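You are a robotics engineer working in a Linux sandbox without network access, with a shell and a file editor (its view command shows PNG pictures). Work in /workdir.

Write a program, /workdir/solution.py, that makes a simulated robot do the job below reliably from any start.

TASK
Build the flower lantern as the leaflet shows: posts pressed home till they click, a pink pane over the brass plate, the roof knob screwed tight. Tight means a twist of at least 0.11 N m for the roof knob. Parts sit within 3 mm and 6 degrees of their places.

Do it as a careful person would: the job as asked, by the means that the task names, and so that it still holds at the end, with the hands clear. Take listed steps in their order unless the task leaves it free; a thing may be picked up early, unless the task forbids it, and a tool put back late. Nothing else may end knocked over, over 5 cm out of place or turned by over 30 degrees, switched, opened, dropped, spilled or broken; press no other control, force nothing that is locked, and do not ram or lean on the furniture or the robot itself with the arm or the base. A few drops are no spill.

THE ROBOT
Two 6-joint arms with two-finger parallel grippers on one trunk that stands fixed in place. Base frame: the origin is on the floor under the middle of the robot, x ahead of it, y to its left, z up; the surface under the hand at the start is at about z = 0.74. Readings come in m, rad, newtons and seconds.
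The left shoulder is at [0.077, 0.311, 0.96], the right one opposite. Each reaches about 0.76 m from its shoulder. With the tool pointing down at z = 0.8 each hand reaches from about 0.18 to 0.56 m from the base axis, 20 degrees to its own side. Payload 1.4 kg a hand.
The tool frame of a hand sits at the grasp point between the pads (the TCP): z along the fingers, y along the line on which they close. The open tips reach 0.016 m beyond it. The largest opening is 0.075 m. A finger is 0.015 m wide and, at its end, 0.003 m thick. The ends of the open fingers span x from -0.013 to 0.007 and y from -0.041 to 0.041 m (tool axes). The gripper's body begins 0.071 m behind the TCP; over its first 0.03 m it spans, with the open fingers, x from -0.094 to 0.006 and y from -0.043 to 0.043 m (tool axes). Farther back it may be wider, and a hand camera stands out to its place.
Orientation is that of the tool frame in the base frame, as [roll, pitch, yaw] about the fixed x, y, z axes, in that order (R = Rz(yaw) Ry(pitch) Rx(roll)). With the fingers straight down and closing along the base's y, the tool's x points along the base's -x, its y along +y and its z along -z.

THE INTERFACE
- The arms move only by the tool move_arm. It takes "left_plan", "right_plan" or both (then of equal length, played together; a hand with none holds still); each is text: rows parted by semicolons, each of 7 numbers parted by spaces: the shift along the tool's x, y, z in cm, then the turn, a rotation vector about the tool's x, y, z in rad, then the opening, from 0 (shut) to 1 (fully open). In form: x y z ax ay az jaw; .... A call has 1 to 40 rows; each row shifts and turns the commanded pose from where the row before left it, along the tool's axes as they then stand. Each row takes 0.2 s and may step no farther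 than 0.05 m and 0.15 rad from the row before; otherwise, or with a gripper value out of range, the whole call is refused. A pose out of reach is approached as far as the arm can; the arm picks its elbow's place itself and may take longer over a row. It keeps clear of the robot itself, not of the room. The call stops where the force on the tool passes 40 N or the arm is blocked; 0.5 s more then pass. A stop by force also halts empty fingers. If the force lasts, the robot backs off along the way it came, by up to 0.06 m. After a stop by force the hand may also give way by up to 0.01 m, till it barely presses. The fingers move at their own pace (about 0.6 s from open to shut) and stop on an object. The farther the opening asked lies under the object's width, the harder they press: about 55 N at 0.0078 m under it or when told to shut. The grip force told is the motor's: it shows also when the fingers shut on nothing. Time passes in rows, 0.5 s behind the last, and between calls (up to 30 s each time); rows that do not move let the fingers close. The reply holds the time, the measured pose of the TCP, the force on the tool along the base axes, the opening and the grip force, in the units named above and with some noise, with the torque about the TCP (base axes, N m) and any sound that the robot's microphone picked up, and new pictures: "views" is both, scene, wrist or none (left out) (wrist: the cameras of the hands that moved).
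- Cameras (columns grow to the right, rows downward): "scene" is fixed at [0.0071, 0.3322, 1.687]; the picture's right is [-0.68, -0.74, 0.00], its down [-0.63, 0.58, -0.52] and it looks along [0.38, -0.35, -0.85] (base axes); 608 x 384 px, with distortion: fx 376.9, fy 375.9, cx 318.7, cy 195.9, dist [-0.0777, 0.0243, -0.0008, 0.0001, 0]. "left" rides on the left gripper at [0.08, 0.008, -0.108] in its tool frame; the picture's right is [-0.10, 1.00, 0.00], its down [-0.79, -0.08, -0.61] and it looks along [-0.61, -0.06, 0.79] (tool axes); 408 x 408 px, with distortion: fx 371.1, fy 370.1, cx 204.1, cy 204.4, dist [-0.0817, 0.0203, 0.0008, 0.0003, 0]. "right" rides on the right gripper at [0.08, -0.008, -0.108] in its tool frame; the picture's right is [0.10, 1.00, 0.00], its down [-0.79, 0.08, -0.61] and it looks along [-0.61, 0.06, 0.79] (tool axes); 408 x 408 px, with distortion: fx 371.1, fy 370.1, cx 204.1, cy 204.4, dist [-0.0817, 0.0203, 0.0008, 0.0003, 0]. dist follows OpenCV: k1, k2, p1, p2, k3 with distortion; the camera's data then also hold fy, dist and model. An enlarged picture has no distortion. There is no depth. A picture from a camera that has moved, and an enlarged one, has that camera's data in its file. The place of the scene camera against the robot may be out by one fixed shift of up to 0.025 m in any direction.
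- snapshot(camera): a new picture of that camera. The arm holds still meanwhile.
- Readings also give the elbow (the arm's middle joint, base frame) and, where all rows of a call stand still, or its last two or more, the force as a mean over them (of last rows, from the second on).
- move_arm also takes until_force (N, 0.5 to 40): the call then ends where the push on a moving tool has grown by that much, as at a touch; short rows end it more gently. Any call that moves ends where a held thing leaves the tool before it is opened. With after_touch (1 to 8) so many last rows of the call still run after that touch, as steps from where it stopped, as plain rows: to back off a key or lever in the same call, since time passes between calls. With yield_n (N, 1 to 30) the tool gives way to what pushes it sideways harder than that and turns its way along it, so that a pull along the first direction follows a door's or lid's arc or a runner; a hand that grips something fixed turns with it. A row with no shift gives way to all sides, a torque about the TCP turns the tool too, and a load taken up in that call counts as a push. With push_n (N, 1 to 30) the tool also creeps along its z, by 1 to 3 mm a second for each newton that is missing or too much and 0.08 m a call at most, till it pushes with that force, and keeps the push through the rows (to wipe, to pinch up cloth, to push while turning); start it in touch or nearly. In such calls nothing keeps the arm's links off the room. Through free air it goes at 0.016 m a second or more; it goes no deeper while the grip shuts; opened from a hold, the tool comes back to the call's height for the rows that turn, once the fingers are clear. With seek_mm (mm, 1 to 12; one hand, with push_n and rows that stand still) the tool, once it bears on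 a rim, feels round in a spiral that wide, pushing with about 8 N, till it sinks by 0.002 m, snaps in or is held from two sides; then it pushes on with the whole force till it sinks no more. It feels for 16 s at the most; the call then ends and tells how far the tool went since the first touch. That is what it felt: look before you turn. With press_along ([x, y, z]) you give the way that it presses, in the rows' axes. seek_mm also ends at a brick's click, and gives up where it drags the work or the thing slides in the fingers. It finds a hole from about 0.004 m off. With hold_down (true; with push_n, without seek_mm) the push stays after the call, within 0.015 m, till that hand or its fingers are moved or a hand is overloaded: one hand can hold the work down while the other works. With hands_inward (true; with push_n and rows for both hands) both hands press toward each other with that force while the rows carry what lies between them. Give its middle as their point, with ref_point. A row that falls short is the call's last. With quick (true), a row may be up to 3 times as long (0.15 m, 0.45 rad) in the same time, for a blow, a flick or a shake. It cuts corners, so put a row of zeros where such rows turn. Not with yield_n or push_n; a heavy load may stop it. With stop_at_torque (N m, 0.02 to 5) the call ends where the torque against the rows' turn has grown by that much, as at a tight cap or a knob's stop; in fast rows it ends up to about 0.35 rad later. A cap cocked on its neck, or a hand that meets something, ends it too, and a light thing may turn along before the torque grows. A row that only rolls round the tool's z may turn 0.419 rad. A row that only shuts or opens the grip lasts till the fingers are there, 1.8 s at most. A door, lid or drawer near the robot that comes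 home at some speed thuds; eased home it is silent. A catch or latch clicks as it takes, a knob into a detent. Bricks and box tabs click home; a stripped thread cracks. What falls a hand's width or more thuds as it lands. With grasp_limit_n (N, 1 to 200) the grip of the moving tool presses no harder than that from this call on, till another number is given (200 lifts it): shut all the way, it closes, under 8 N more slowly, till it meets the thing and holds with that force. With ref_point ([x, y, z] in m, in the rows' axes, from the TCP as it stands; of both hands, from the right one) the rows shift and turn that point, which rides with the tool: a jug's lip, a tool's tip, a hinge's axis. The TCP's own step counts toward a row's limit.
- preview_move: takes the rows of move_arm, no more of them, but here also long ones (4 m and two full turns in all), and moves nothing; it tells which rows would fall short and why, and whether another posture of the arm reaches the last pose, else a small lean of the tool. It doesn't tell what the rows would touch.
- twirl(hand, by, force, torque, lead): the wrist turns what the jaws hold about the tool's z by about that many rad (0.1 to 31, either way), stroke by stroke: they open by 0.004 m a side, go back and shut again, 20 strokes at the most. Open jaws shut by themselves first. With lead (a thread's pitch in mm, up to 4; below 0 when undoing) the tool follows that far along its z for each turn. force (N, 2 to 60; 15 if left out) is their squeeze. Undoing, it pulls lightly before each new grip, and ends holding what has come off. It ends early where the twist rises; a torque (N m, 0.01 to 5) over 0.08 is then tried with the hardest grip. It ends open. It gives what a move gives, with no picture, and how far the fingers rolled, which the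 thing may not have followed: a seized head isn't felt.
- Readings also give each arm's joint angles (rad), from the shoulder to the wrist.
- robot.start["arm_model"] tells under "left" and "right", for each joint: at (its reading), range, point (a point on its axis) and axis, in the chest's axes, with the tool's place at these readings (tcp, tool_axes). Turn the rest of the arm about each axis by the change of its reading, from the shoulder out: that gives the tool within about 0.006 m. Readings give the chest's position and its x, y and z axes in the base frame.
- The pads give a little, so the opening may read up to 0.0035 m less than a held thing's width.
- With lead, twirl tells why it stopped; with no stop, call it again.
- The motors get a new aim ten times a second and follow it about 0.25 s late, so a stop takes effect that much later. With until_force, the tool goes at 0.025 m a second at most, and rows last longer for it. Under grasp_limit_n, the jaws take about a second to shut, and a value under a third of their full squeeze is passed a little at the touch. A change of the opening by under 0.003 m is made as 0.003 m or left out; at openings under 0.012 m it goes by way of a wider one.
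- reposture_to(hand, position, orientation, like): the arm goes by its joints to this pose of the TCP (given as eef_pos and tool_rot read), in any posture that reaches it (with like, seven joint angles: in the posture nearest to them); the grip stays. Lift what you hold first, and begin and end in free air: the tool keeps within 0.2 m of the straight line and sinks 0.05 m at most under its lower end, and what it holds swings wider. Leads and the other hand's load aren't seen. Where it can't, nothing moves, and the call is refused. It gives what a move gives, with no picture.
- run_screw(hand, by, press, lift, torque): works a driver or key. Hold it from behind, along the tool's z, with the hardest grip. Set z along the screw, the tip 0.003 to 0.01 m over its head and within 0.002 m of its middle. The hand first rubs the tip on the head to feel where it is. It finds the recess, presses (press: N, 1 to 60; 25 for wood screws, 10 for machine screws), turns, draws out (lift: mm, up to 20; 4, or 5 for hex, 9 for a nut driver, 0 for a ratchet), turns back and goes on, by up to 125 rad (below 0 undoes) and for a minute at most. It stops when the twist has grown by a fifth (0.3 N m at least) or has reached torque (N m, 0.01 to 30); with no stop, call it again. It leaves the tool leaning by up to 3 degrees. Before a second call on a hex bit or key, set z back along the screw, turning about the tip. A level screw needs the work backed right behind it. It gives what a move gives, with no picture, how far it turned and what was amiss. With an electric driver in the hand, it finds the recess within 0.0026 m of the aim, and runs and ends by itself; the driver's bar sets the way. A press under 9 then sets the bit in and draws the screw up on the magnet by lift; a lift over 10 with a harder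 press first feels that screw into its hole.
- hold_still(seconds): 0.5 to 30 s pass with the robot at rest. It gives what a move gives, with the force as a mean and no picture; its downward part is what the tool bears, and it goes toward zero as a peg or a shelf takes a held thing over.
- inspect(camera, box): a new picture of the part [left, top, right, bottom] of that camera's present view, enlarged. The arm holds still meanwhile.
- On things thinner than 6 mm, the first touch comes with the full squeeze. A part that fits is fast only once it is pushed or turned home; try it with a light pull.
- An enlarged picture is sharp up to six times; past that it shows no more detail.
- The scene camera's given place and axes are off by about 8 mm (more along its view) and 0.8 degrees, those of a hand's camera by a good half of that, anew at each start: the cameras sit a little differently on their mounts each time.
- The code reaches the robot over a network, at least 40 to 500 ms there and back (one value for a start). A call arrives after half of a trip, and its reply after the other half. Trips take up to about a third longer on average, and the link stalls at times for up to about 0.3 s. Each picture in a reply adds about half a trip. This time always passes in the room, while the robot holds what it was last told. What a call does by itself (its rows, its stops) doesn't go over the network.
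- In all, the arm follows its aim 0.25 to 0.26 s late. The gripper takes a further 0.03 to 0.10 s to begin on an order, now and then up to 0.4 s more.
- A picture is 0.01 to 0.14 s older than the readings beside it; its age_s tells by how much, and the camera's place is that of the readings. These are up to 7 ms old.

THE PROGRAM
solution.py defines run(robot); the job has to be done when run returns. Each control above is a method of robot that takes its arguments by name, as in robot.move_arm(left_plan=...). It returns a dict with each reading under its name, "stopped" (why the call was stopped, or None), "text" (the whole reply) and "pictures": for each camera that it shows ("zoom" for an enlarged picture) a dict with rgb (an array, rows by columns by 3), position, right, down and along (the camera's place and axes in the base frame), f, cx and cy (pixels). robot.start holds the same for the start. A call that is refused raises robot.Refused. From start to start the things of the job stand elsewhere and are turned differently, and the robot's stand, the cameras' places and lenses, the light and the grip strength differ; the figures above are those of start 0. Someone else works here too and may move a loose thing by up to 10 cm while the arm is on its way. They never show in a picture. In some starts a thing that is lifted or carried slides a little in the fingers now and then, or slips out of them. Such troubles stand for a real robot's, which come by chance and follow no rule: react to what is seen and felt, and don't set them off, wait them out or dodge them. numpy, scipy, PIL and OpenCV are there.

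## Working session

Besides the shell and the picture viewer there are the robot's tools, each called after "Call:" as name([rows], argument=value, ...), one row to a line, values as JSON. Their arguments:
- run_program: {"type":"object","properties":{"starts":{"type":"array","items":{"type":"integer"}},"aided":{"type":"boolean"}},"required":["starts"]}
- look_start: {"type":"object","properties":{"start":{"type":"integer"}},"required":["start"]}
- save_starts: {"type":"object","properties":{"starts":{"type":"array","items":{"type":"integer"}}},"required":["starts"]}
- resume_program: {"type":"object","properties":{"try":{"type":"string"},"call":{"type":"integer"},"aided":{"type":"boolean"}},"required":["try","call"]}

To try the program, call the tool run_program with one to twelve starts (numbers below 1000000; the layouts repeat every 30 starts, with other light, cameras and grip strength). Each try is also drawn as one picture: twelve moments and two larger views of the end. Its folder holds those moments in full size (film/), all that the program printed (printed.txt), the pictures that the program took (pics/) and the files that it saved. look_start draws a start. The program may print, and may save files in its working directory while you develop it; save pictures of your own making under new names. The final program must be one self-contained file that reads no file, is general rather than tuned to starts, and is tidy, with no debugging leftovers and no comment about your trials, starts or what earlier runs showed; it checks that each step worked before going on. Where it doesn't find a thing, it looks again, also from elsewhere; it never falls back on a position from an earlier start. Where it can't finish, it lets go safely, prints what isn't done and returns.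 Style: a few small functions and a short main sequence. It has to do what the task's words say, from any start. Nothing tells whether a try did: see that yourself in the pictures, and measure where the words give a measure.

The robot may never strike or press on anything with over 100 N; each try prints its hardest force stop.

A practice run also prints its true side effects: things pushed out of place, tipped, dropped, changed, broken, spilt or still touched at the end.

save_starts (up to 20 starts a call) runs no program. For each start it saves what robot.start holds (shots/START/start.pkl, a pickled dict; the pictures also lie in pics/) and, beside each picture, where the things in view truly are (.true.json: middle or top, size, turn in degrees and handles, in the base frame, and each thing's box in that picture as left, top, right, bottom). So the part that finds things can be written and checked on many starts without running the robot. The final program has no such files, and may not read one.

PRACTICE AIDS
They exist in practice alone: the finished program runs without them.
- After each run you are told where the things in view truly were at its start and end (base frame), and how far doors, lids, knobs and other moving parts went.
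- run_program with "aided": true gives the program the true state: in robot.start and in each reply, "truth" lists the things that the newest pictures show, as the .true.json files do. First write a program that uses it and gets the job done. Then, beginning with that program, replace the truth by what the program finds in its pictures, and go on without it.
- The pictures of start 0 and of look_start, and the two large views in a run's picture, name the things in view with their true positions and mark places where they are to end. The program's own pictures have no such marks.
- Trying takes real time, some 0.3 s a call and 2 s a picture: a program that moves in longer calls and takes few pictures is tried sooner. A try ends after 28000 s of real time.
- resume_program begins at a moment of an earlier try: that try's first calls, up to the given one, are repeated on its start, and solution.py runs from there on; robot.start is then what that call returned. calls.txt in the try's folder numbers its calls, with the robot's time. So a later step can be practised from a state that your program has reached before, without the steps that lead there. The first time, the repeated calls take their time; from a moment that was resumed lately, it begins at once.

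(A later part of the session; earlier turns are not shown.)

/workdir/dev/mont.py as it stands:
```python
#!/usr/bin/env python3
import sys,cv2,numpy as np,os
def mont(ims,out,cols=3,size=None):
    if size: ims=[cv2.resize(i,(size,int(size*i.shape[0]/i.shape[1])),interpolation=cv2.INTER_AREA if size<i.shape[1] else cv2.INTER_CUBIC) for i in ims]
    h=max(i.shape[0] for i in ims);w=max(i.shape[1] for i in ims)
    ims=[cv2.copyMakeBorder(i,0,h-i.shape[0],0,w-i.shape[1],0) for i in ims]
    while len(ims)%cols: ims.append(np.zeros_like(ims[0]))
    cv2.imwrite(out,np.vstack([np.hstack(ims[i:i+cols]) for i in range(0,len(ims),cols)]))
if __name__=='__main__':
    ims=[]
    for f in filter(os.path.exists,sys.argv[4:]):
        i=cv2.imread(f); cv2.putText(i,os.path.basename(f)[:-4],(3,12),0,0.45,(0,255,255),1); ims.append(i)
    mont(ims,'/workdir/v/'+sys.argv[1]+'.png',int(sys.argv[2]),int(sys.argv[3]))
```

Call:
run_program(starts=[510,511,512,513,514,515,516,517,518,519,520,521])

```text
start 510: the program ran to its end; ended at 1280 s after 692 calls; force stops 0; side effects: none; picture: runs/060_start510/film.png
truly, at the start (base frame, m): candle cup middle [0.41, 0.149, 0.758], turned -1.0 degrees; battery candle middle [0.332, -0.229, 0.778], turned -48.0 degrees; flower pane middle [0.536, -0.252, 0.797], turned 0.0 degrees; flower pane middle [0.536, -0.312, 0.797], turned 0.0 degrees; flower pane middle [0.536, -0.432, 0.797], turned 0.0 degrees; flower pane middle [0.536, -0.372, 0.797], turned 0.0 degrees; top frame middle [0.419, 0.28, 0.753], turned 48.0 degrees; lantern roof middle [0.338, -0.39, 0.783], turned -120.0 degrees; lantern post middle [0.553, 0.23, 0.807], turned -90.0 degrees; lantern post middle [0.553, 0.17, 0.807], turned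 -90.0 degrees; lantern post middle [0.553, 0.11, 0.807], turned -90.0 degrees; lantern post middle [0.553, 0.05, 0.807], turned -90.0 degrees; roof knob middle [0.627, -0.238, 0.754], turned -126.0 degrees; lantern base middle [0.493, -0.1, 0.763], turned -90.0 degrees; work board middle [0.448, -0.1, 0.753], turned -90.0 degrees
truly, at the end (base frame, m): flower pane middle [0.414, -0.115, 0.821], turned 89.0 degrees; flower pane middle [0.37, -0.069, 0.821], turned -1.0 degrees; flower pane middle [0.368, -0.16, 0.821], turned -1.0 degrees; flower pane middle [0.324, -0.115, 0.821], turned 89.0 degrees; top frame middle [0.369, -0.115, 0.878], turned 88.0 degrees; lantern roof middle [0.369, -0.115, 0.911], turned -93.0 degrees; lantern post middle [0.325, -0.069, 0.821], turned 179.0 degrees; lantern post middle [0.323, -0.159, 0.821], turned 179.0 degrees; lantern post middle [0.415, -0.071, 0.821], turned 178.0 degrees; lantern post middle [0.413, -0.161, 0.821], turned 179.0 degrees; roof knob middle [0.369, -0.115, 0.952], turned -160.0 degrees; lantern base middle [0.369, -0.115, 0.763], turned -91.0 degrees; work board middle [0.448, -0.1, 0.753], turned -90.0 degrees
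The lantern is built.

start 511: the program ran to its end; ended at 1848 s after 915 calls; force stops 0; side effects: none; picture: runs/060_start511/film.png
truly, at the start (base frame, m): candle cup middle [0.607, -0.073, 0.756], turned -61.0 degrees; battery candle middle [0.328, -0.216, 0.778], turned -164.0 degrees; flower pane middle [0.536, -0.252, 0.797], turned 0.0 degrees; flower pane middle [0.536, -0.312, 0.797], turned 0.0 degrees; flower pane middle [0.536, -0.432, 0.797], turned 0.0 degrees; flower pane middle [0.536, -0.372, 0.797], turned 0.0 degrees; top frame middle [0.361, 0.099, 0.753], turned -159.0 degrees; lantern roof middle [0.368, -0.341, 0.783], turned -84.0 degrees; lantern post middle [0.553, 0.23, 0.807], turned -90.0 degrees; lantern post middle [0.553, 0.17, 0.807], turned -90.0 degrees; lantern post middle [0.553, 0.11, 0.807], turned -90.0 degrees; lantern post middle [0.553, 0.05, 0.807], turned -90.0 degrees; roof knob middle [0.313, -0.092, 0.762], turned -133.0 degrees; work board middle [0.448, -0.1, 0.753], turned -90.0 degrees; lantern base middle [0.493, -0.1, 0.763], turned -90.0 degrees; lantern leaflet middle [0.759, -0.18, 0.873], turned -93.0 degrees
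truly, at the end (base frame, m): flower pane middle [0.37, -0.062, 0.821], turned -1.0 degrees; flower pane middle [0.369, -0.152, 0.821], turned -1.0 degrees; flower pane middle [0.324, -0.106, 0.821], turned 89.0 degrees; top frame middle [0.369, -0.108, 0.878], turned 88.0 degrees; lantern roof middle [0.369, -0.108, 0.911], turned -93.0 degrees; lantern post middle [0.325, -0.062, 0.821], turned 179.0 degrees; lantern post middle [0.323, -0.152, 0.821], turned 179.0 degrees; lantern post middle [0.415, -0.063, 0.821], turned 179.0 degrees; lantern post middle [0.413, -0.153, 0.821], turned 178.0 degrees; roof knob middle [0.369, -0.108, 0.952], turned 44.0 degrees; lantern base middle [0.369, -0.108, 0.763], turned -91.0 degrees; work board middle [0.448, -0.1, 0.753], turned -90.0 degrees
Trying again, as the cup is not where it was.
Trying again, as the base is not where it was put.
The lantern is built.

start 512: the program ran to its end; ended at 1367 s after 741 calls; force stops 0; side effects: none; picture: runs/060_start512/film.png
truly, at the start (base frame, m): candle cup middle [0.462, 0.228, 0.758], turned 154.0 degrees; battery candle middle [0.316, 0.151, 0.778], turned 46.0 degrees; flower pane middle [0.536, -0.052, 0.797], turned 0.0 degrees; flower pane middle [0.536, -0.112, 0.797], turned 0.0 degrees; flower pane middle [0.536, -0.232, 0.797], turned 0.0 degrees; flower pane middle [0.536, -0.172, 0.797], turned 0.0 degrees; top frame middle [0.439, 0.407, 0.753], turned -127.0 degrees; lantern roof middle [0.359, -0.249, 0.783], turned 128.0 degrees; lantern post middle [0.553, 0.43, 0.807], turned -90.0 degrees; lantern post middle [0.553, 0.37, 0.807], turned -90.0 degrees; lantern post middle [0.553, 0.31, 0.807], turned -90.0 degrees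; lantern post middle [0.553, 0.25, 0.807], turned -90.0 degrees; roof knob middle [0.281, -0.096, 0.754], turned -101.0 degrees; lantern base middle [0.493, 0.1, 0.763], turned -90.0 degrees; work board middle [0.448, 0.1, 0.753], turned -90.0 degrees
truly, at the end (base frame, m): flower pane middle [0.368, -0.159, 0.821], turned -1.0 degrees; lantern roof middle [0.369, -0.115, 0.911], turned 87.0 degrees; lantern post middle [0.325, -0.069, 0.821], turned 179.0 degrees; lantern post middle [0.413, -0.16, 0.821], turned 179.0 degrees; roof knob middle [0.369, -0.115, 0.952], turned 32.0 degrees; lantern base middle [0.369, -0.114, 0.763], turned -91.0 degrees
The lantern is built.

start 513: the program ran to its end; ended at 1201 s after 681 calls; force stops 0; side effects: none; picture: runs/060_start513/film.png
truly, at the start (base frame, m): candle cup middle [0.306, 0.11, 0.758], turned 66.0 degrees; battery candle middle [0.279, 0.191, 0.774], turned 122.0 degrees; flower pane middle [0.536, -0.202, 0.797], turned 0.0 degrees; flower pane middle [0.536, -0.262, 0.797], turned 0.0 degrees; flower pane middle [0.536, -0.382, 0.797], turned 0.0 degrees; flower pane middle [0.536, -0.322, 0.797], turned 0.0 degrees; top frame middle [0.441, 0.197, 0.753], turned -8.0 degrees; lantern roof middle [0.34, -0.39, 0.783], turned 116.0 degrees; lantern post middle [0.553, 0.28, 0.807], turned -90.0 degrees; lantern post middle [0.553, 0.22, 0.807], turned -90.0 degrees; lantern post middle [0.553, 0.16, 0.807], turned -90.0 degrees; lantern post middle [0.553, 0.1, 0.807], turned -90.0 degrees; roof knob middle [0.353, -0.245, 0.762], turned 142.0 degrees; lantern base middle [0.493, -0.05, 0.763], turned -90.0 degrees; work board middle [0.448, -0.05, 0.753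], turned -90.0 degrees
truly, at the end (base frame, m): flower pane middle [0.413, -0.134, 0.821], turned 90.0 degrees; flower pane middle [0.368, -0.179, 0.821], turned -1.0 degrees; flower pane middle [0.323, -0.134, 0.821], turned 90.0 degrees; top frame middle [0.368, -0.134, 0.878], turned -1.0 degrees; lantern roof middle [0.368, -0.134, 0.911], turned 87.0 degrees; lantern post middle [0.323, -0.089, 0.821], turned 180.0 degrees; lantern post middle [0.323, -0.179, 0.821], turned 180.0 degrees; lantern post middle [0.413, -0.179, 0.821], turned -91.0 degrees; roof knob middle [0.368, -0.134, 0.952], turned -176.0 degrees; lantern base middle [0.368, -0.134, 0.763], turned -90.0 degrees
The lantern is built.

start 514: the program ran to its end; ended at 1435 s after 700 calls; force stops 1, the hardest at 40 N; side effects: none; picture: runs/060_start514/film.png
truly, at the start (base frame, m): candle cup middle [0.357, 0.071, 0.758], turned 157.0 degrees; battery candle middle [0.503, 0.356, 0.778], turned -146.0 degrees; flower pane middle [0.536, -0.152, 0.797], turned 0.0 degrees; flower pane middle [0.536, -0.212, 0.797], turned 0.0 degrees; flower pane middle [0.536, -0.332, 0.797], turned 0.0 degrees; flower pane middle [0.536, -0.272, 0.797], turned 0.0 degrees; top frame middle [0.35, 0.334, 0.753], turned 138.0 degrees; lantern roof middle [0.33, -0.275, 0.783], turned 171.0 degrees; lantern post middle [0.553, 0.33, 0.807], turned -90.0 degrees; lantern post middle [0.553, 0.27, 0.807], turned -90.0 degrees; lantern post middle [0.553, 0.21, 0.807], turned -90.0 degrees; lantern post middle [0.553, 0.15, 0.807], turned -90.0 degrees; roof knob middle [0.282, -0.126, 0.754], turned -133.0 degrees; work board middle [0.448, 0.0, 0.753], turned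 -90.0 degrees; lantern base middle [0.493, 0.0, 0.763], turned -90.0 degrees
truly, at the end (base frame, m): flower pane middle [0.412, -0.125, 0.821], turned 96.0 degrees; flower pane middle [0.371, -0.175, 0.821], turned 6.0 degrees; flower pane middle [0.323, -0.135, 0.821], turned 96.0 degrees; top frame middle [0.368, -0.13, 0.878], turned 95.0 degrees; lantern roof middle [0.368, -0.13, 0.911], turned -176.0 degrees; lantern post middle [0.318, -0.089, 0.821], turned -174.0 degrees; lantern post middle [0.327, -0.179, 0.821], turned -174.0 degrees; lantern post middle [0.416, -0.17, 0.821], turned -85.0 degrees; roof knob middle [0.368, -0.13, 0.952], turned -9.0 degrees; lantern base middle [0.367, -0.13, 0.763], turned -84.0 degrees
The lantern is built.

start 515: the program ran to its end; ended at 1285 s after 750 calls; force stops 0; side effects: none; picture: runs/060_start515/film.png
truly, at the start (base frame, m): candle cup middle [0.398, 0.126, 0.758], turned -94.0 degrees; battery candle middle [0.34, -0.217, 0.778], turned -84.0 degrees; flower pane middle [0.536, -0.202, 0.797], turned 0.0 degrees; flower pane middle [0.536, -0.262, 0.797], turned 0.0 degrees; flower pane middle [0.536, -0.382, 0.797], turned 0.0 degrees; flower pane middle [0.536, -0.322, 0.797], turned 0.0 degrees; top frame middle [0.378, 0.281, 0.753], turned -37.0 degrees; lantern roof middle [0.363, -0.362, 0.783], turned 100.0 degrees; lantern post middle [0.553, 0.28, 0.807], turned -90.0 degrees; lantern post middle [0.553, 0.22, 0.807], turned -90.0 degrees; lantern post middle [0.553, 0.16, 0.807], turned -90.0 degrees; lantern post middle [0.553, 0.1, 0.807], turned -90.0 degrees; roof knob middle [0.613, -0.191, 0.754], turned 24.0 degrees; lantern base middle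 [0.493, -0.05, 0.763], turned -90.0 degrees; work board middle [0.448, -0.05, 0.753], turned -90.0 degrees
truly, at the end (base frame, m): flower pane middle [0.413, -0.131, 0.821], turned 90.0 degrees; flower pane middle [0.368, -0.175, 0.821], turned 0.0 degrees; flower pane middle [0.323, -0.129, 0.821], turned 90.0 degrees; top frame middle [0.369, -0.13, 0.878], turned -1.0 degrees; lantern roof middle [0.369, -0.13, 0.911], turned 88.0 degrees; lantern post middle [0.324, -0.085, 0.821], turned 180.0 degrees; lantern post middle [0.323, -0.175, 0.821], turned 179.0 degrees; lantern post middle [0.413, -0.175, 0.821], turned 180.0 degrees; roof knob middle [0.369, -0.13, 0.952], turned 66.0 degrees; lantern base middle [0.368, -0.13, 0.763], turned -91.0 degrees
Trying again, as the cup is not where it was.
The lantern is built.

start 516: the program ran to its end; ended at 1182 s after 670 calls; force stops 0; side effects: none; picture: runs/060_start516/film.png
truly, at the start (base frame, m): candle cup middle [0.379, -0.097, 0.758], turned 136.0 degrees; battery candle middle [0.262, 0.27, 0.778], turned -67.0 degrees; flower pane middle [0.486, -0.101, 0.797], turned 0.0 degrees; flower pane middle [0.486, -0.161, 0.797], turned 0.0 degrees; flower pane middle [0.486, -0.281, 0.797], turned 0.0 degrees; flower pane middle [0.486, -0.221, 0.797], turned 0.0 degrees; top frame middle [0.329, 0.414, 0.753], turned -8.0 degrees; lantern roof middle [0.28, -0.24, 0.783], turned -6.0 degrees; lantern post middle [0.503, 0.38, 0.807], turned -90.0 degrees; lantern post middle [0.503, 0.32, 0.807], turned -90.0 degrees; lantern post middle [0.503, 0.26, 0.807], turned -90.0 degrees; lantern post middle [0.503, 0.2, 0.807], turned -90.0 degrees; roof knob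 middle [0.298, -0.069, 0.762], turned 174.0 degrees
truly, at the end (base frame, m): battery candle middle [0.319, -0.051, 0.806], turned -82.0 degrees; flower pane middle [0.32, -0.005, 0.821], turned -1.0 degrees; flower pane middle [0.318, -0.095, 0.821], turned -1.0 degrees; flower pane middle [0.273, -0.049, 0.821], turned 89.0 degrees; top frame middle [0.319, -0.051, 0.878], turned -92.0 degrees; lantern roof middle [0.319, -0.051, 0.911], turned -3.0 degrees; lantern post middle [0.274, -0.005, 0.821], turned 180.0 degrees; lantern post middle [0.273, -0.095, 0.821], turned 180.0 degrees; lantern post middle [0.364, -0.006, 0.821], turned -92.0 degrees; lantern post middle [0.363, -0.096, 0.821], turned 179.0 degrees; roof knob middle [0.319, -0.051, 0.952], turned 21.0 degrees; lantern base middle [0.319, -0.051, 0.763], turned -91.0 degrees
The lantern is built.

start 517: the program ran to its end; ended at 1348 s after 750 calls; force stops 0; side effects: none; picture: runs/060_start517/film.png
truly, at the start (base frame, m): candle cup middle [0.287, -0.165, 0.758], turned -165.0 degrees; battery candle middle [0.409, -0.193, 0.778], turned -116.0 degrees; flower pane middle [0.486, -0.202, 0.797], turned 0.0 degrees; flower pane middle [0.486, -0.262, 0.797], turned 0.0 degrees; flower pane middle [0.486, -0.382, 0.797], turned 0.0 degrees; flower pane middle [0.486, -0.322, 0.797], turned 0.0 degrees; top frame middle [0.395, 0.207, 0.753], turned -1.0 degrees; lantern roof middle [0.302, -0.409, 0.783], turned 128.0 degrees; lantern post middle [0.503, 0.28, 0.807], turned -90.0 degrees; lantern post middle [0.503, 0.22, 0.807], turned -90.0 degrees; lantern post middle [0.503, 0.16, 0.807], turned -90.0 degrees; lantern post middle [0.503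, 0.1, 0.807], turned -90.0 degrees; roof knob middle [0.281, 0.105, 0.762], turned -96.0 degrees; lantern base middle [0.443, -0.05, 0.763], turned -90.0 degrees; work board middle [0.398, -0.05, 0.753], turned -90.0 degrees
truly, at the end (base frame, m): battery candle middle [0.32, -0.044, 0.806], turned -86.0 degrees; flower pane middle [0.318, 0.0, 0.821], turned 1.0 degrees; flower pane middle [0.32, -0.089, 0.821], turned 1.0 degrees; flower pane middle [0.274, -0.045, 0.821], turned 91.0 degrees; top frame middle [0.319, -0.044, 0.878], turned -90.0 degrees; lantern roof middle [0.319, -0.044, 0.911], turned -91.0 degrees; lantern post middle [0.273, 0.0, 0.821], turned -180.0 degrees; lantern post middle [0.275, -0.09, 0.821], turned -180.0 degrees; lantern post middle [0.363, 0.002, 0.821], turned -89.0 degrees; lantern post middle [0.365, -0.088, 0.821], turned 180.0 degrees; roof knob middle [0.319, -0.044, 0.952], turned -123.0 degrees; lantern base middle [0.319, -0.044, 0.763], turned -89.0 degrees; work board middle [0.398, -0.05, 0.753], turned -90.0 degrees
Trying again, as the knob slipped out of the fingers.
The lantern is built.

start 518: the program ran to its end; ended at 1047 s after 438 calls; force stops 0; side effects: none; picture: runs/060_start518/film.png
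truly, at the start (base frame, m): candle cup middle [0.377, -0.038, 0.758], turned 8.0 degrees; battery candle middle [0.51, 0.174, 0.778], turned 6.0 degrees; flower pane middle [0.536, -0.202, 0.797], turned 0.0 degrees; flower pane middle [0.536, -0.262, 0.797], turned 0.0 degrees; flower pane middle [0.536, -0.382, 0.797], turned 0.0 degrees; flower pane middle [0.536, -0.322, 0.797], turned 0.0 degrees; top frame middle [0.341, 0.229, 0.753], turned 44.0 degrees; lantern roof middle [0.354, -0.347, 0.783], turned 147.0 degrees; lantern post middle [0.553, 0.28, 0.807], turned -90.0 degrees; lantern post middle [0.553, 0.22, 0.807], turned -90.0 degrees; lantern post middle [0.553, 0.16, 0.807], turned -90.0 degrees; lantern post middle [0.553, 0.1, 0.807], turned -90.0 degrees; roof knob middle [0.328, 0.03, 0.762], turned 11.0 degrees; lantern base middle [0.493, -0.05, 0.763], turned -90.0 degrees; work board middle [0.448, -0.05, 0.753], turned -90.0 degrees
truly, at the end (base frame, m): candle cup middle [0.367, -0.155, 0.782], turned -9.0 degrees; battery candle middle [0.358, -0.153, 0.811], turned -79.0 degrees; flower pane middle [0.536, -0.202, 0.797], turned 0.0 degrees; flower pane middle [0.536, -0.262, 0.797], turned 0.0 degrees; flower pane middle [0.536, -0.382, 0.797], turned 0.0 degrees; flower pane middle [0.536, -0.322, 0.797], turned 0.0 degrees; top frame middle [0.341, 0.229, 0.753], turned 44.0 degrees; lantern roof middle [0.354, -0.348, 0.783], turned 147.0 degrees; lantern post middle [0.553, 0.28, 0.807], turned -90.0 degrees; lantern post middle [0.299, -0.244, 0.758], turned -143.0 degrees; lantern post middle [0.412, -0.109, 0.821], turned -180.0 degrees; lantern post middle [0.412, -0.199, 0.821], turned -179.0 degrees; roof knob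 middle [0.328, 0.03, 0.762], turned 11.0 degrees; lantern base middle [0.367, -0.154, 0.763], turned -90.0 degrees
Trying again, as the base slipped out of the fingers.
Trying again, as the post is not where it was put.
Trying again, as no arm can bring the post to its place.
Trying again, as no arm can bring the post to its place.
Trying again, as no arm can bring the post to its place.
Stopped, as no arm can bring the post to its place. Not done: posts, panes, frame and roof, knob.

start 519: the program ran to its end; ended at 1291 s after 695 calls; force stops 0; side effects: none; picture: runs/060_start519/film.png
truly, at the start (base frame, m): candle cup middle [0.302, -0.145, 0.758], turned -21.0 degrees; battery candle middle [0.266, 0.23, 0.778], turned -97.0 degrees; flower pane middle [0.486, -0.202, 0.797], turned 0.0 degrees; flower pane middle [0.486, -0.262, 0.797], turned 0.0 degrees; flower pane middle [0.486, -0.382, 0.797], turned 0.0 degrees; flower pane middle [0.486, -0.322, 0.797], turned 0.0 degrees; top frame middle [0.383, 0.316, 0.753], turned 3.0 degrees; lantern roof middle [0.325, -0.372, 0.783], turned -104.0 degrees; lantern post middle [0.503, 0.28, 0.807], turned -90.0 degrees; lantern post middle [0.503, 0.22, 0.807], turned -90.0 degrees; lantern post middle [0.503, 0.16, 0.807], turned -90.0 degrees; lantern post middle [0.503, 0.1, 0.807], turned -90.0 degrees; roof knob middle [0.45, -0.16, 0.762], turned -60.0 degrees
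truly, at the end (base frame, m): battery candle middle [0.318, -0.047, 0.806], turned -84.0 degrees; flower pane middle [0.319, -0.002, 0.821], turned -3.0 degrees; flower pane middle [0.315, -0.092, 0.821], turned -2.0 degrees; flower pane middle [0.271, -0.045, 0.821], turned 88.0 degrees; top frame middle [0.316, -0.047, 0.878], turned -93.0 degrees; lantern roof middle [0.316, -0.047, 0.911], turned -95.0 degrees; lantern post middle [0.273, 0.0, 0.821], turned 178.0 degrees; lantern post middle [0.269, -0.09, 0.821], turned 178.0 degrees; lantern post middle [0.363, -0.004, 0.821], turned -92.0 degrees; lantern post middle [0.359, -0.094, 0.821], turned 178.0 degrees; roof knob middle [0.316, -0.047, 0.952], turned -35.0 degrees; lantern base middle [0.316, -0.047, 0.763], turned -93.0 degrees; work board middle [0.398, -0.05, 0.753], turned -90.0 degrees
The lantern is built.

start 520: the program ran to its end; ended at 1445 s after 746 calls; force stops 0; side effects: none; picture: runs/060_start520/film.png
truly, at the start (base frame, m): candle cup middle [0.288, -0.077, 0.758], turned -70.0 degrees; battery candle middle [0.418, 0.143, 0.778], turned 136.0 degrees; flower pane middle [0.486, -0.252, 0.797], turned 0.0 degrees; flower pane middle [0.486, -0.312, 0.797], turned 0.0 degrees; flower pane middle [0.486, -0.432, 0.797], turned 0.0 degrees; flower pane middle [0.486, -0.372, 0.797], turned 0.0 degrees; top frame middle [0.304, 0.139, 0.753], turned 91.0 degrees; lantern roof middle [0.323, -0.273, 0.783], turned 143.0 degrees; lantern post middle [0.503, 0.23, 0.807], turned -90.0 degrees; lantern post middle [0.503, 0.17, 0.807], turned -90.0 degrees; roof knob middle [0.593, -0.188, 0.754], turned 170.0 degrees; work board middle [0.398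, -0.1, 0.753], turned -90.0 degrees; lantern base middle [0.443, -0.1, 0.763], turned -90.0 degrees; lantern leaflet middle [0.713, -0.198, 0.873], turned -83.0 degrees
truly, at the end (base frame, m): battery candle middle [0.318, -0.075, 0.806], turned 120.0 degrees; flower pane middle [0.362, -0.074, 0.821], turned 91.0 degrees; flower pane middle [0.317, -0.12, 0.821], turned 0.0 degrees; flower pane middle [0.271, -0.074, 0.821], turned 90.0 degrees; top frame middle [0.317, -0.075, 0.878], turned 90.0 degrees; lantern roof middle [0.317, -0.075, 0.911], turned 178.0 degrees; lantern post middle [0.272, -0.03, 0.821], turned 180.0 degrees; lantern post middle [0.272, -0.12, 0.821], turned -178.0 degrees; lantern post middle [0.362, -0.029, 0.821], turned 179.0 degrees; lantern post middle [0.362, -0.119, 0.821], turned 180.0 degrees; roof knob middle [0.317, -0.075, 0.952], turned -132.0 degrees; work board middle [0.398, -0.1, 0.753], turned -90.0 degrees; lantern base middle [0.317, -0.074, 0.763], turned -90.0 degrees
The lantern is built.

start 521: the program ran to its end; ended at 1139 s after 646 calls; force stops 0; side effects: none; picture: runs/060_start521/film.png
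truly, at the start (base frame, m): candle cup middle [0.308, 0.058, 0.758], turned 14.0 degrees; battery candle middle [0.265, 0.152, 0.778], turned 46.0 degrees; flower pane middle [0.486, -0.102, 0.797], turned 0.0 degrees; flower pane middle [0.486, -0.162, 0.797], turned 0.0 degrees; flower pane middle [0.486, -0.282, 0.797], turned 0.0 degrees; flower pane middle [0.486, -0.222, 0.797], turned 0.0 degrees; top frame middle [0.3, 0.293, 0.753], turned -158.0 degrees; lantern roof middle [0.299, -0.27, 0.783], turned 66.0 degrees; lantern post middle [0.503, 0.38, 0.807], turned -90.0 degrees; lantern post middle [0.503, 0.32, 0.807], turned -90.0 degrees; lantern post middle [0.503, 0.26, 0.807], turned -90.0 degrees; lantern post middle [0.503, 0.2, 0.807], turned -90.0 degrees; roof knob middle [0.327, -0.004, 0.762], turned -118.0 degrees; lantern base middle [0.443, 0.05, 0.763], turned -90.0 degrees; work board middle [0.398, 0.05, 0.753], turned -90.0 degrees
truly, at the end (base frame, m): battery candle middle [0.318, -0.046, 0.806], turned 44.0 degrees; flower pane middle [0.316, -0.09, 0.821], turned -3.0 degrees; flower pane middle [0.272, -0.043, 0.821], turned 88.0 degrees; top frame middle [0.318, -0.046, 0.878], turned 177.0 degrees; lantern roof middle [0.318, -0.046, 0.911], turned 176.0 degrees; lantern post middle [0.274, 0.002, 0.821], turned 177.0 degrees; lantern post middle [0.27, -0.088, 0.821], turned 177.0 degrees; lantern post middle [0.364, -0.002, 0.821], turned -93.0 degrees; lantern post middle [0.36, -0.092, 0.821], turned 177.0 degrees; roof knob middle [0.318, -0.046, 0.952], turned -139.0 degrees; lantern base middle [0.317, -0.045, 0.763], turned -93.0 degrees
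The lantern is built.
```

```bash
cd /workdir; cmp solution.py solution_060.py && echo same; ls runs/060_start518 runs/060_start518/film; ls runs/060_start518/pics | wc -l; cat runs/060_start518/printed.txt; tail -5 runs/060_start518/calls.txt | cut -c1-200
```

```text
same
runs/060_start518:
calls.txt
film
film.png
pics
printed.txt
solution.py

runs/060_start518/film:
00_0s.png
01_27s.png
02_46s.png
03_133s.png
04_199s.png
05_249s.png
06_300s.png
07_429s.png
08_553s.png
09_685s.png
10_860s.png
11_1047s.png
300
Trying again, as the base slipped out of the fingers.
Trying again, as the post is not where it was put.
Trying again, as no arm can bring the post to its place.
Trying again, as no arm can bring the post to its place.
Trying again, as no arm can bring the post to its place.
Stopped, as no arm can bring the post to its place. Not done: posts, panes, frame and roof, knob.
434 1023.2 s snapshot
435 1029.4 s move_arm
436 1029.4 s snapshot
437 1043.9 s move_arm
438 1046.9 s move_arm
```

View /workdir/runs/060_start518/film.png

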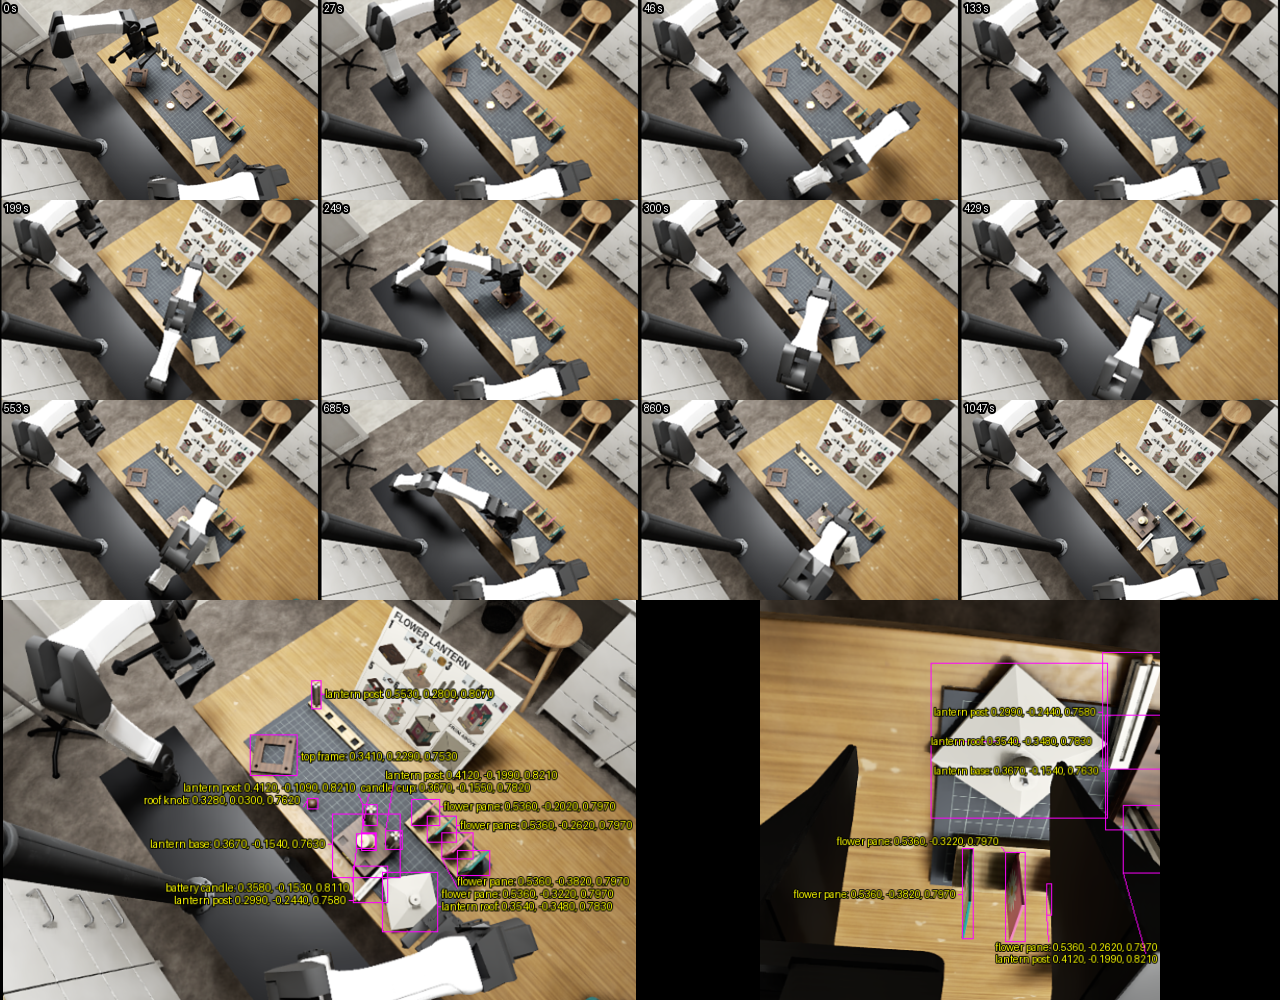

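```bash
cd /workdir; ls runs/060_start518/pics | grep png | tr '\n' ' '; echo; sed -n 255,372p runs/060_start518/calls.txt | awk '{printf "%s:%s:%s  ", $1,$2,$4}'; echo; cat runs/060_start518/pics/$(ls runs/060_start518/pics | grep json | sed -n 100p) | head -c 800
```

```text
000_left.png 000_right.png 000_scene.png 005_left.png 009_right.png 013_left.png 015_left.png 018_left.png 020_left.png 022_left.png 025_left.png 027_left.png 031_right.png 034_right.png 036_right.png 038_right.png 041_right.png 043_right.png 045_right.png 048_right.png 050_right.png 053_right.png 057_left.png 059_left.png 062_left.png 066_right.png 072_right.png 075_right.png 084_right.png 085_zoom.png 092_right.png 093_zoom.png 097_right.png 103_right.png 107_left.png 117_left.png 120_left.png 131_left.png 132_zoom.png 135_left.png 139_left.png 143_right.png 149_right.png 157_right.png 159_right.png 161_right.png 165_right.png 167_right.png 169_right.png 173_left.png 175_left.png 177_left.png 179_left.png 181_left.png 183_left.png 185_left.png 189_right.png 191_right.png 193_right.png 195_right.png 197_right.png 199_right.png 201_right.png 204_right.png 206_right.png 208_right.png 211_right.png 216_right.png 219_right.png 226_right.png 230_left.png 236_left.png 238_left.png 240_left.png 246_left.png 250_right.png 254_right.png 256_right.png 258_right.png 264_right.png 265_zoom.png 272_right.png 273_zoom.png 276_right.png 280_right.png 282_right.png 287_right.png 293_right.png 297_left.png 304_left.png 306_left.png 308_left.png 317_left.png 318_zoom.png 328_left.png 329_zoom.png 332_left.png 337_left.png 339_left.png 343_left.png 345_left.png 347_left.png 350_left.png 360_left.png 361_zoom.png 369_left.png 370_zoom.png 372_left.png 385_left.png 388_right.png 390_right.png 392_right.png 395_right.png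 397_right.png 399_right.png 403_left.png 405_left.png 407_left.png 409_left.png 411_left.png 413_left.png 415_left.png 418_right.png 420_right.png 422_right.png 424_right.png 426_right.png 428_right.png 430_right.png 433_right.png 435_right.png 437_right.png 439_right.png 442_right.png 444_right.png 446_right.png 448_right.png 450_right.png 452_right.png 454_right.png 457_right.png 459_right.png 461_right.png 463_right.png 465_right.png 467_right.png 469_right.png 472_right.png 474_right.png 476_right.png 
255:570.7:move_arm  256:571.7:move_arm  257:571.8:snapshot  258:573.5:move_arm  259:574.5:move_arm  260:575.5:move_arm  261:576.4:move_arm  262:578.6:move_arm  263:578.7:snapshot  264:583.1:move_arm  265:587.2:move_arm  266:587.3:snapshot  267:589.7:move_arm  268:590.7:move_arm  269:591.7:move_arm  270:592.7:move_arm  271:593.6:move_arm  272:594.6:move_arm  273:594.7:snapshot  274:596.0:move_arm  275:596.1:snapshot  276:602.3:move_arm  277:602.4:snapshot  278:603.8:move_arm  279:604.8:move_arm  280:605.8:move_arm  281:606.8:move_arm  282:607.8:move_arm  283:608.8:move_arm  284:609.7:move_arm  285:610.7:move_arm  286:610.8:snapshot  287:611.3:inspect  288:613.0:move_arm  289:613.9:move_arm  290:614.9:move_arm  291:615.9:move_arm  292:616.9:move_arm  293:617.9:move_arm  294:618.9:move_arm  295:619.9:move_arm  296:620.0:snapshot  297:620.5:inspect  298:622.9:move_arm  299:624.5:move_arm  300:624.5:snapshot  301:626.0:move_arm  302:627.0:move_arm  303:628.0:move_arm  304:630.0:move_arm  305:630.1:snapshot  306:637.1:move_arm  307:637.2:snapshot  308:639.5:move_arm  309:640.5:move_arm  310:641.5:move_arm  311:641.5:snapshot  312:642.9:move_arm  313:642.9:snapshot  314:644.2:move_arm  315:644.2:snapshot  316:651.0:move_arm  317:651.1:snapshot  318:652.5:move_arm  319:653.5:move_arm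  320:654.5:move_arm  321:655.5:move_arm  322:656.5:move_arm  323:657.4:move_arm  324:658.4:move_arm  325:659.4:move_arm  326:660.4:move_arm  327:660.5:snapshot  328:660.9:inspect  329:662.4:move_arm  330:663.3:move_arm  331:664.3:move_arm  332:665.3:move_arm  333:666.3:move_arm  334:667.3:move_arm  335:668.3:move_arm  336:668.4:snapshot  337:668.8:inspect  338:671.0:move_arm  339:671.1:snapshot  340:673.7:move_arm  341:675.9:move_arm  342:678.0:move_arm  343:680.2:move_arm  344:682.4:move_arm  345:684.4:move_arm  346:685.4:move_arm  347:686.4:move_arm  348:687.4:move_arm  349:688.4:move_arm  350:690.4:move_arm  351:690.5:snapshot  352:696.3:move_arm  353:699.5:move_arm  354:699.6:snapshot  355:704.3:move_arm  356:704.4:snapshot  357:711.1:move_arm  358:711.1:snapshot  359:744.1:move_arm  360:744.2:snapshot  361:747.7:move_arm  362:747.8:snapshot  363:753.9:move_arm  364:753.9:snapshot  365:787.8:move_arm  366:791.8:move_arm  367:791.8:snapshot  368:794.5:move_arm  369:794.6:snapshot  370:796.7:move_arm  371:796.8:snapshot  372:798.8:move_arm  
{"position": [0.4384, 0.2376, 0.8773], "right": [0.167, 0.9823, 0.085], "down": [0.4329, -0.1504, 0.8888], "along": [0.8859, -0.1117, -0.4503], "f": 371.1, "cx": 204.1, "cy": 204.4, "fy": 370.1, "dist": [-0.0817, 0.0203, 0.0008, 0.0003, 0], "model": "radial", "age_s": 0.131}
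```

```bash
cd /workdir/dev; P=../runs/060_start518/pics; python3 mont.py a 4 450 $P/343_left.png $P/345_left.png $P/347_left.png $P/350_left.png $P/360_left.png $P/361_zoom.png $P/369_left.png $P/370_zoom.png $P/372_left.png $P/385_left.png $P/388_right.png $P/390_right.png
```

```text
(no output)
```

View /workdir/v/a.png

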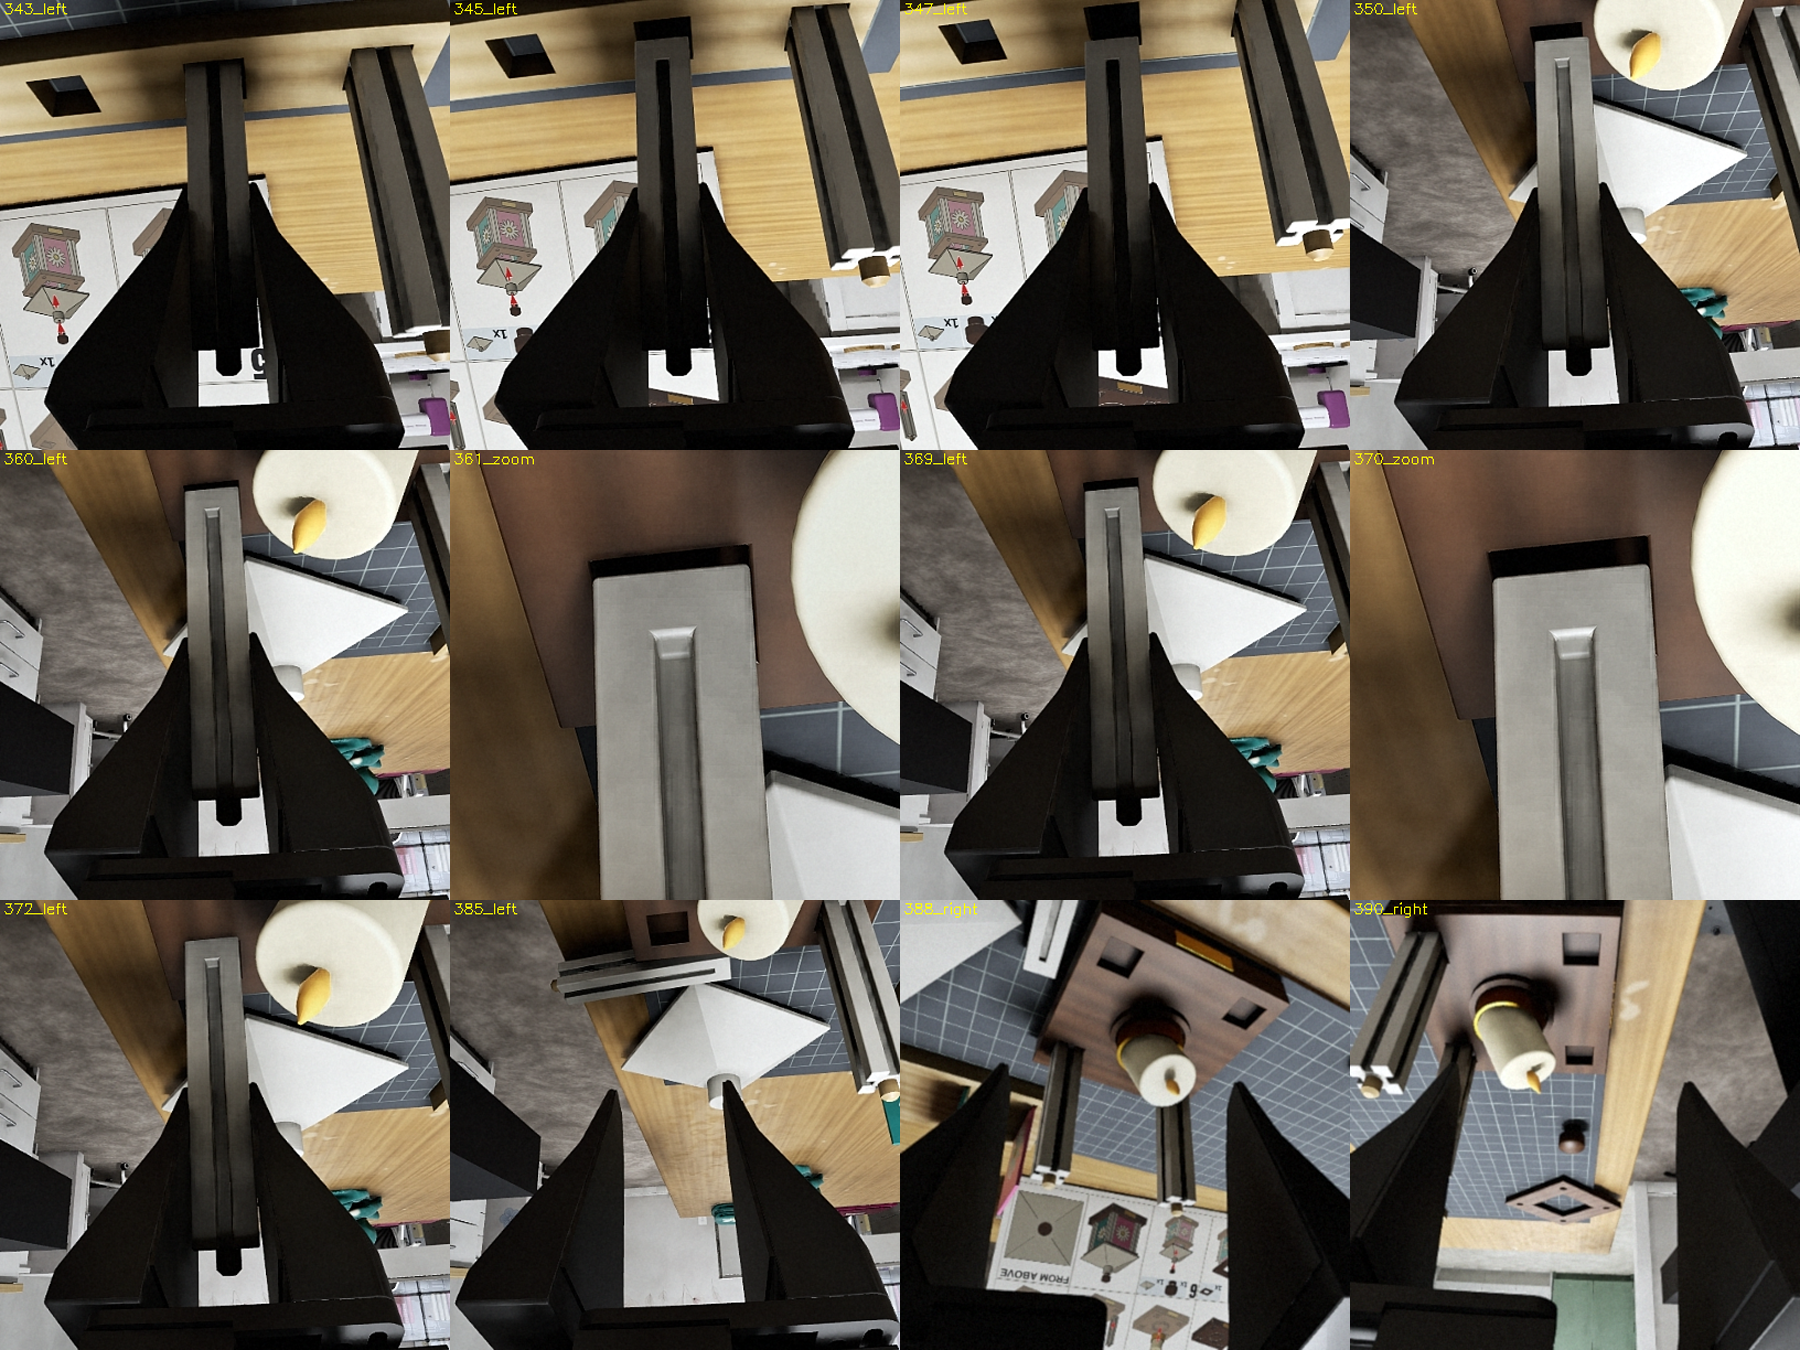

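```bash
cd /workdir/dev; P=../runs/060_start518/pics; python3 mont.py a 5 370 $P/135_left.png $P/139_left.png $P/143_right.png $P/149_right.png $P/157_right.png $P/159_right.png $P/161_right.png $P/165_right.png $P/173_left.png $P/181_left.png $P/189_right.png $P/201_right.png $P/204_right.png $P/206_right.png $P/208_right.png $P/211_right.png $P/216_right.png $P/219_right.png $P/226_right.png $P/258_right.png;  sed -n 118,200p ../runs/060_start518/calls.txt | awk '{printf "%s:%s:%s  ", $1,$2,$4}'
```

```text
118:259.6:move_arm  119:261.4:move_arm  120:261.4:snapshot  121:267.3:move_arm  122:271.9:move_arm  123:272.0:snapshot  124:274.5:move_arm  125:275.5:move_arm  126:276.5:move_arm  127:277.5:move_arm  128:279.0:move_arm  129:279.1:snapshot  130:280.2:move_arm  131:281.2:move_arm  132:284.7:move_arm  133:285.7:move_arm  134:287.7:move_arm  135:290.5:move_arm  136:290.5:snapshot  137:294.0:move_arm  138:294.1:snapshot  139:299.6:move_arm  140:299.7:snapshot  141:319.0:move_arm  142:319.1:snapshot  143:322.6:move_arm  144:322.7:snapshot  145:328.2:move_arm  146:328.3:snapshot  147:358.2:move_arm  148:362.2:move_arm  149:362.2:snapshot  150:364.9:move_arm  151:365.0:snapshot  152:367.1:move_arm  153:367.1:snapshot  154:369.2:move_arm  155:369.3:snapshot  156:371.5:move_arm  157:371.6:snapshot  158:373.7:move_arm  159:373.7:snapshot  160:375.8:move_arm  161:375.9:snapshot  162:380.4:move_arm  163:383.8:move_arm  164:383.9:snapshot  165:386.6:move_arm  166:386.6:snapshot  167:388.7:move_arm  168:388.8:snapshot  169:390.8:move_arm  170:390.9:snapshot  171:393.0:move_arm  172:393.1:snapshot  173:395.2:move_arm  174:395.2:snapshot  175:397.4:move_arm  176:397.4:snapshot  177:429.5:move_arm  178:429.6:snapshot  179:433.1:move_arm  180:433.1:snapshot  181:438.7:move_arm  182:438.7:snapshot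  183:471.6:move_arm  184:471.6:snapshot  185:474.0:move_arm  186:475.1:move_arm  187:476.1:move_arm  188:477.6:move_arm  189:477.6:snapshot  190:478.8:move_arm  191:481.8:move_arm  192:481.9:snapshot  193:483.7:move_arm  194:485.7:move_arm  195:486.7:move_arm  196:487.6:move_arm  197:488.6:move_arm  198:490.6:move_arm  199:490.7:snapshot  200:496.5:move_arm  
```

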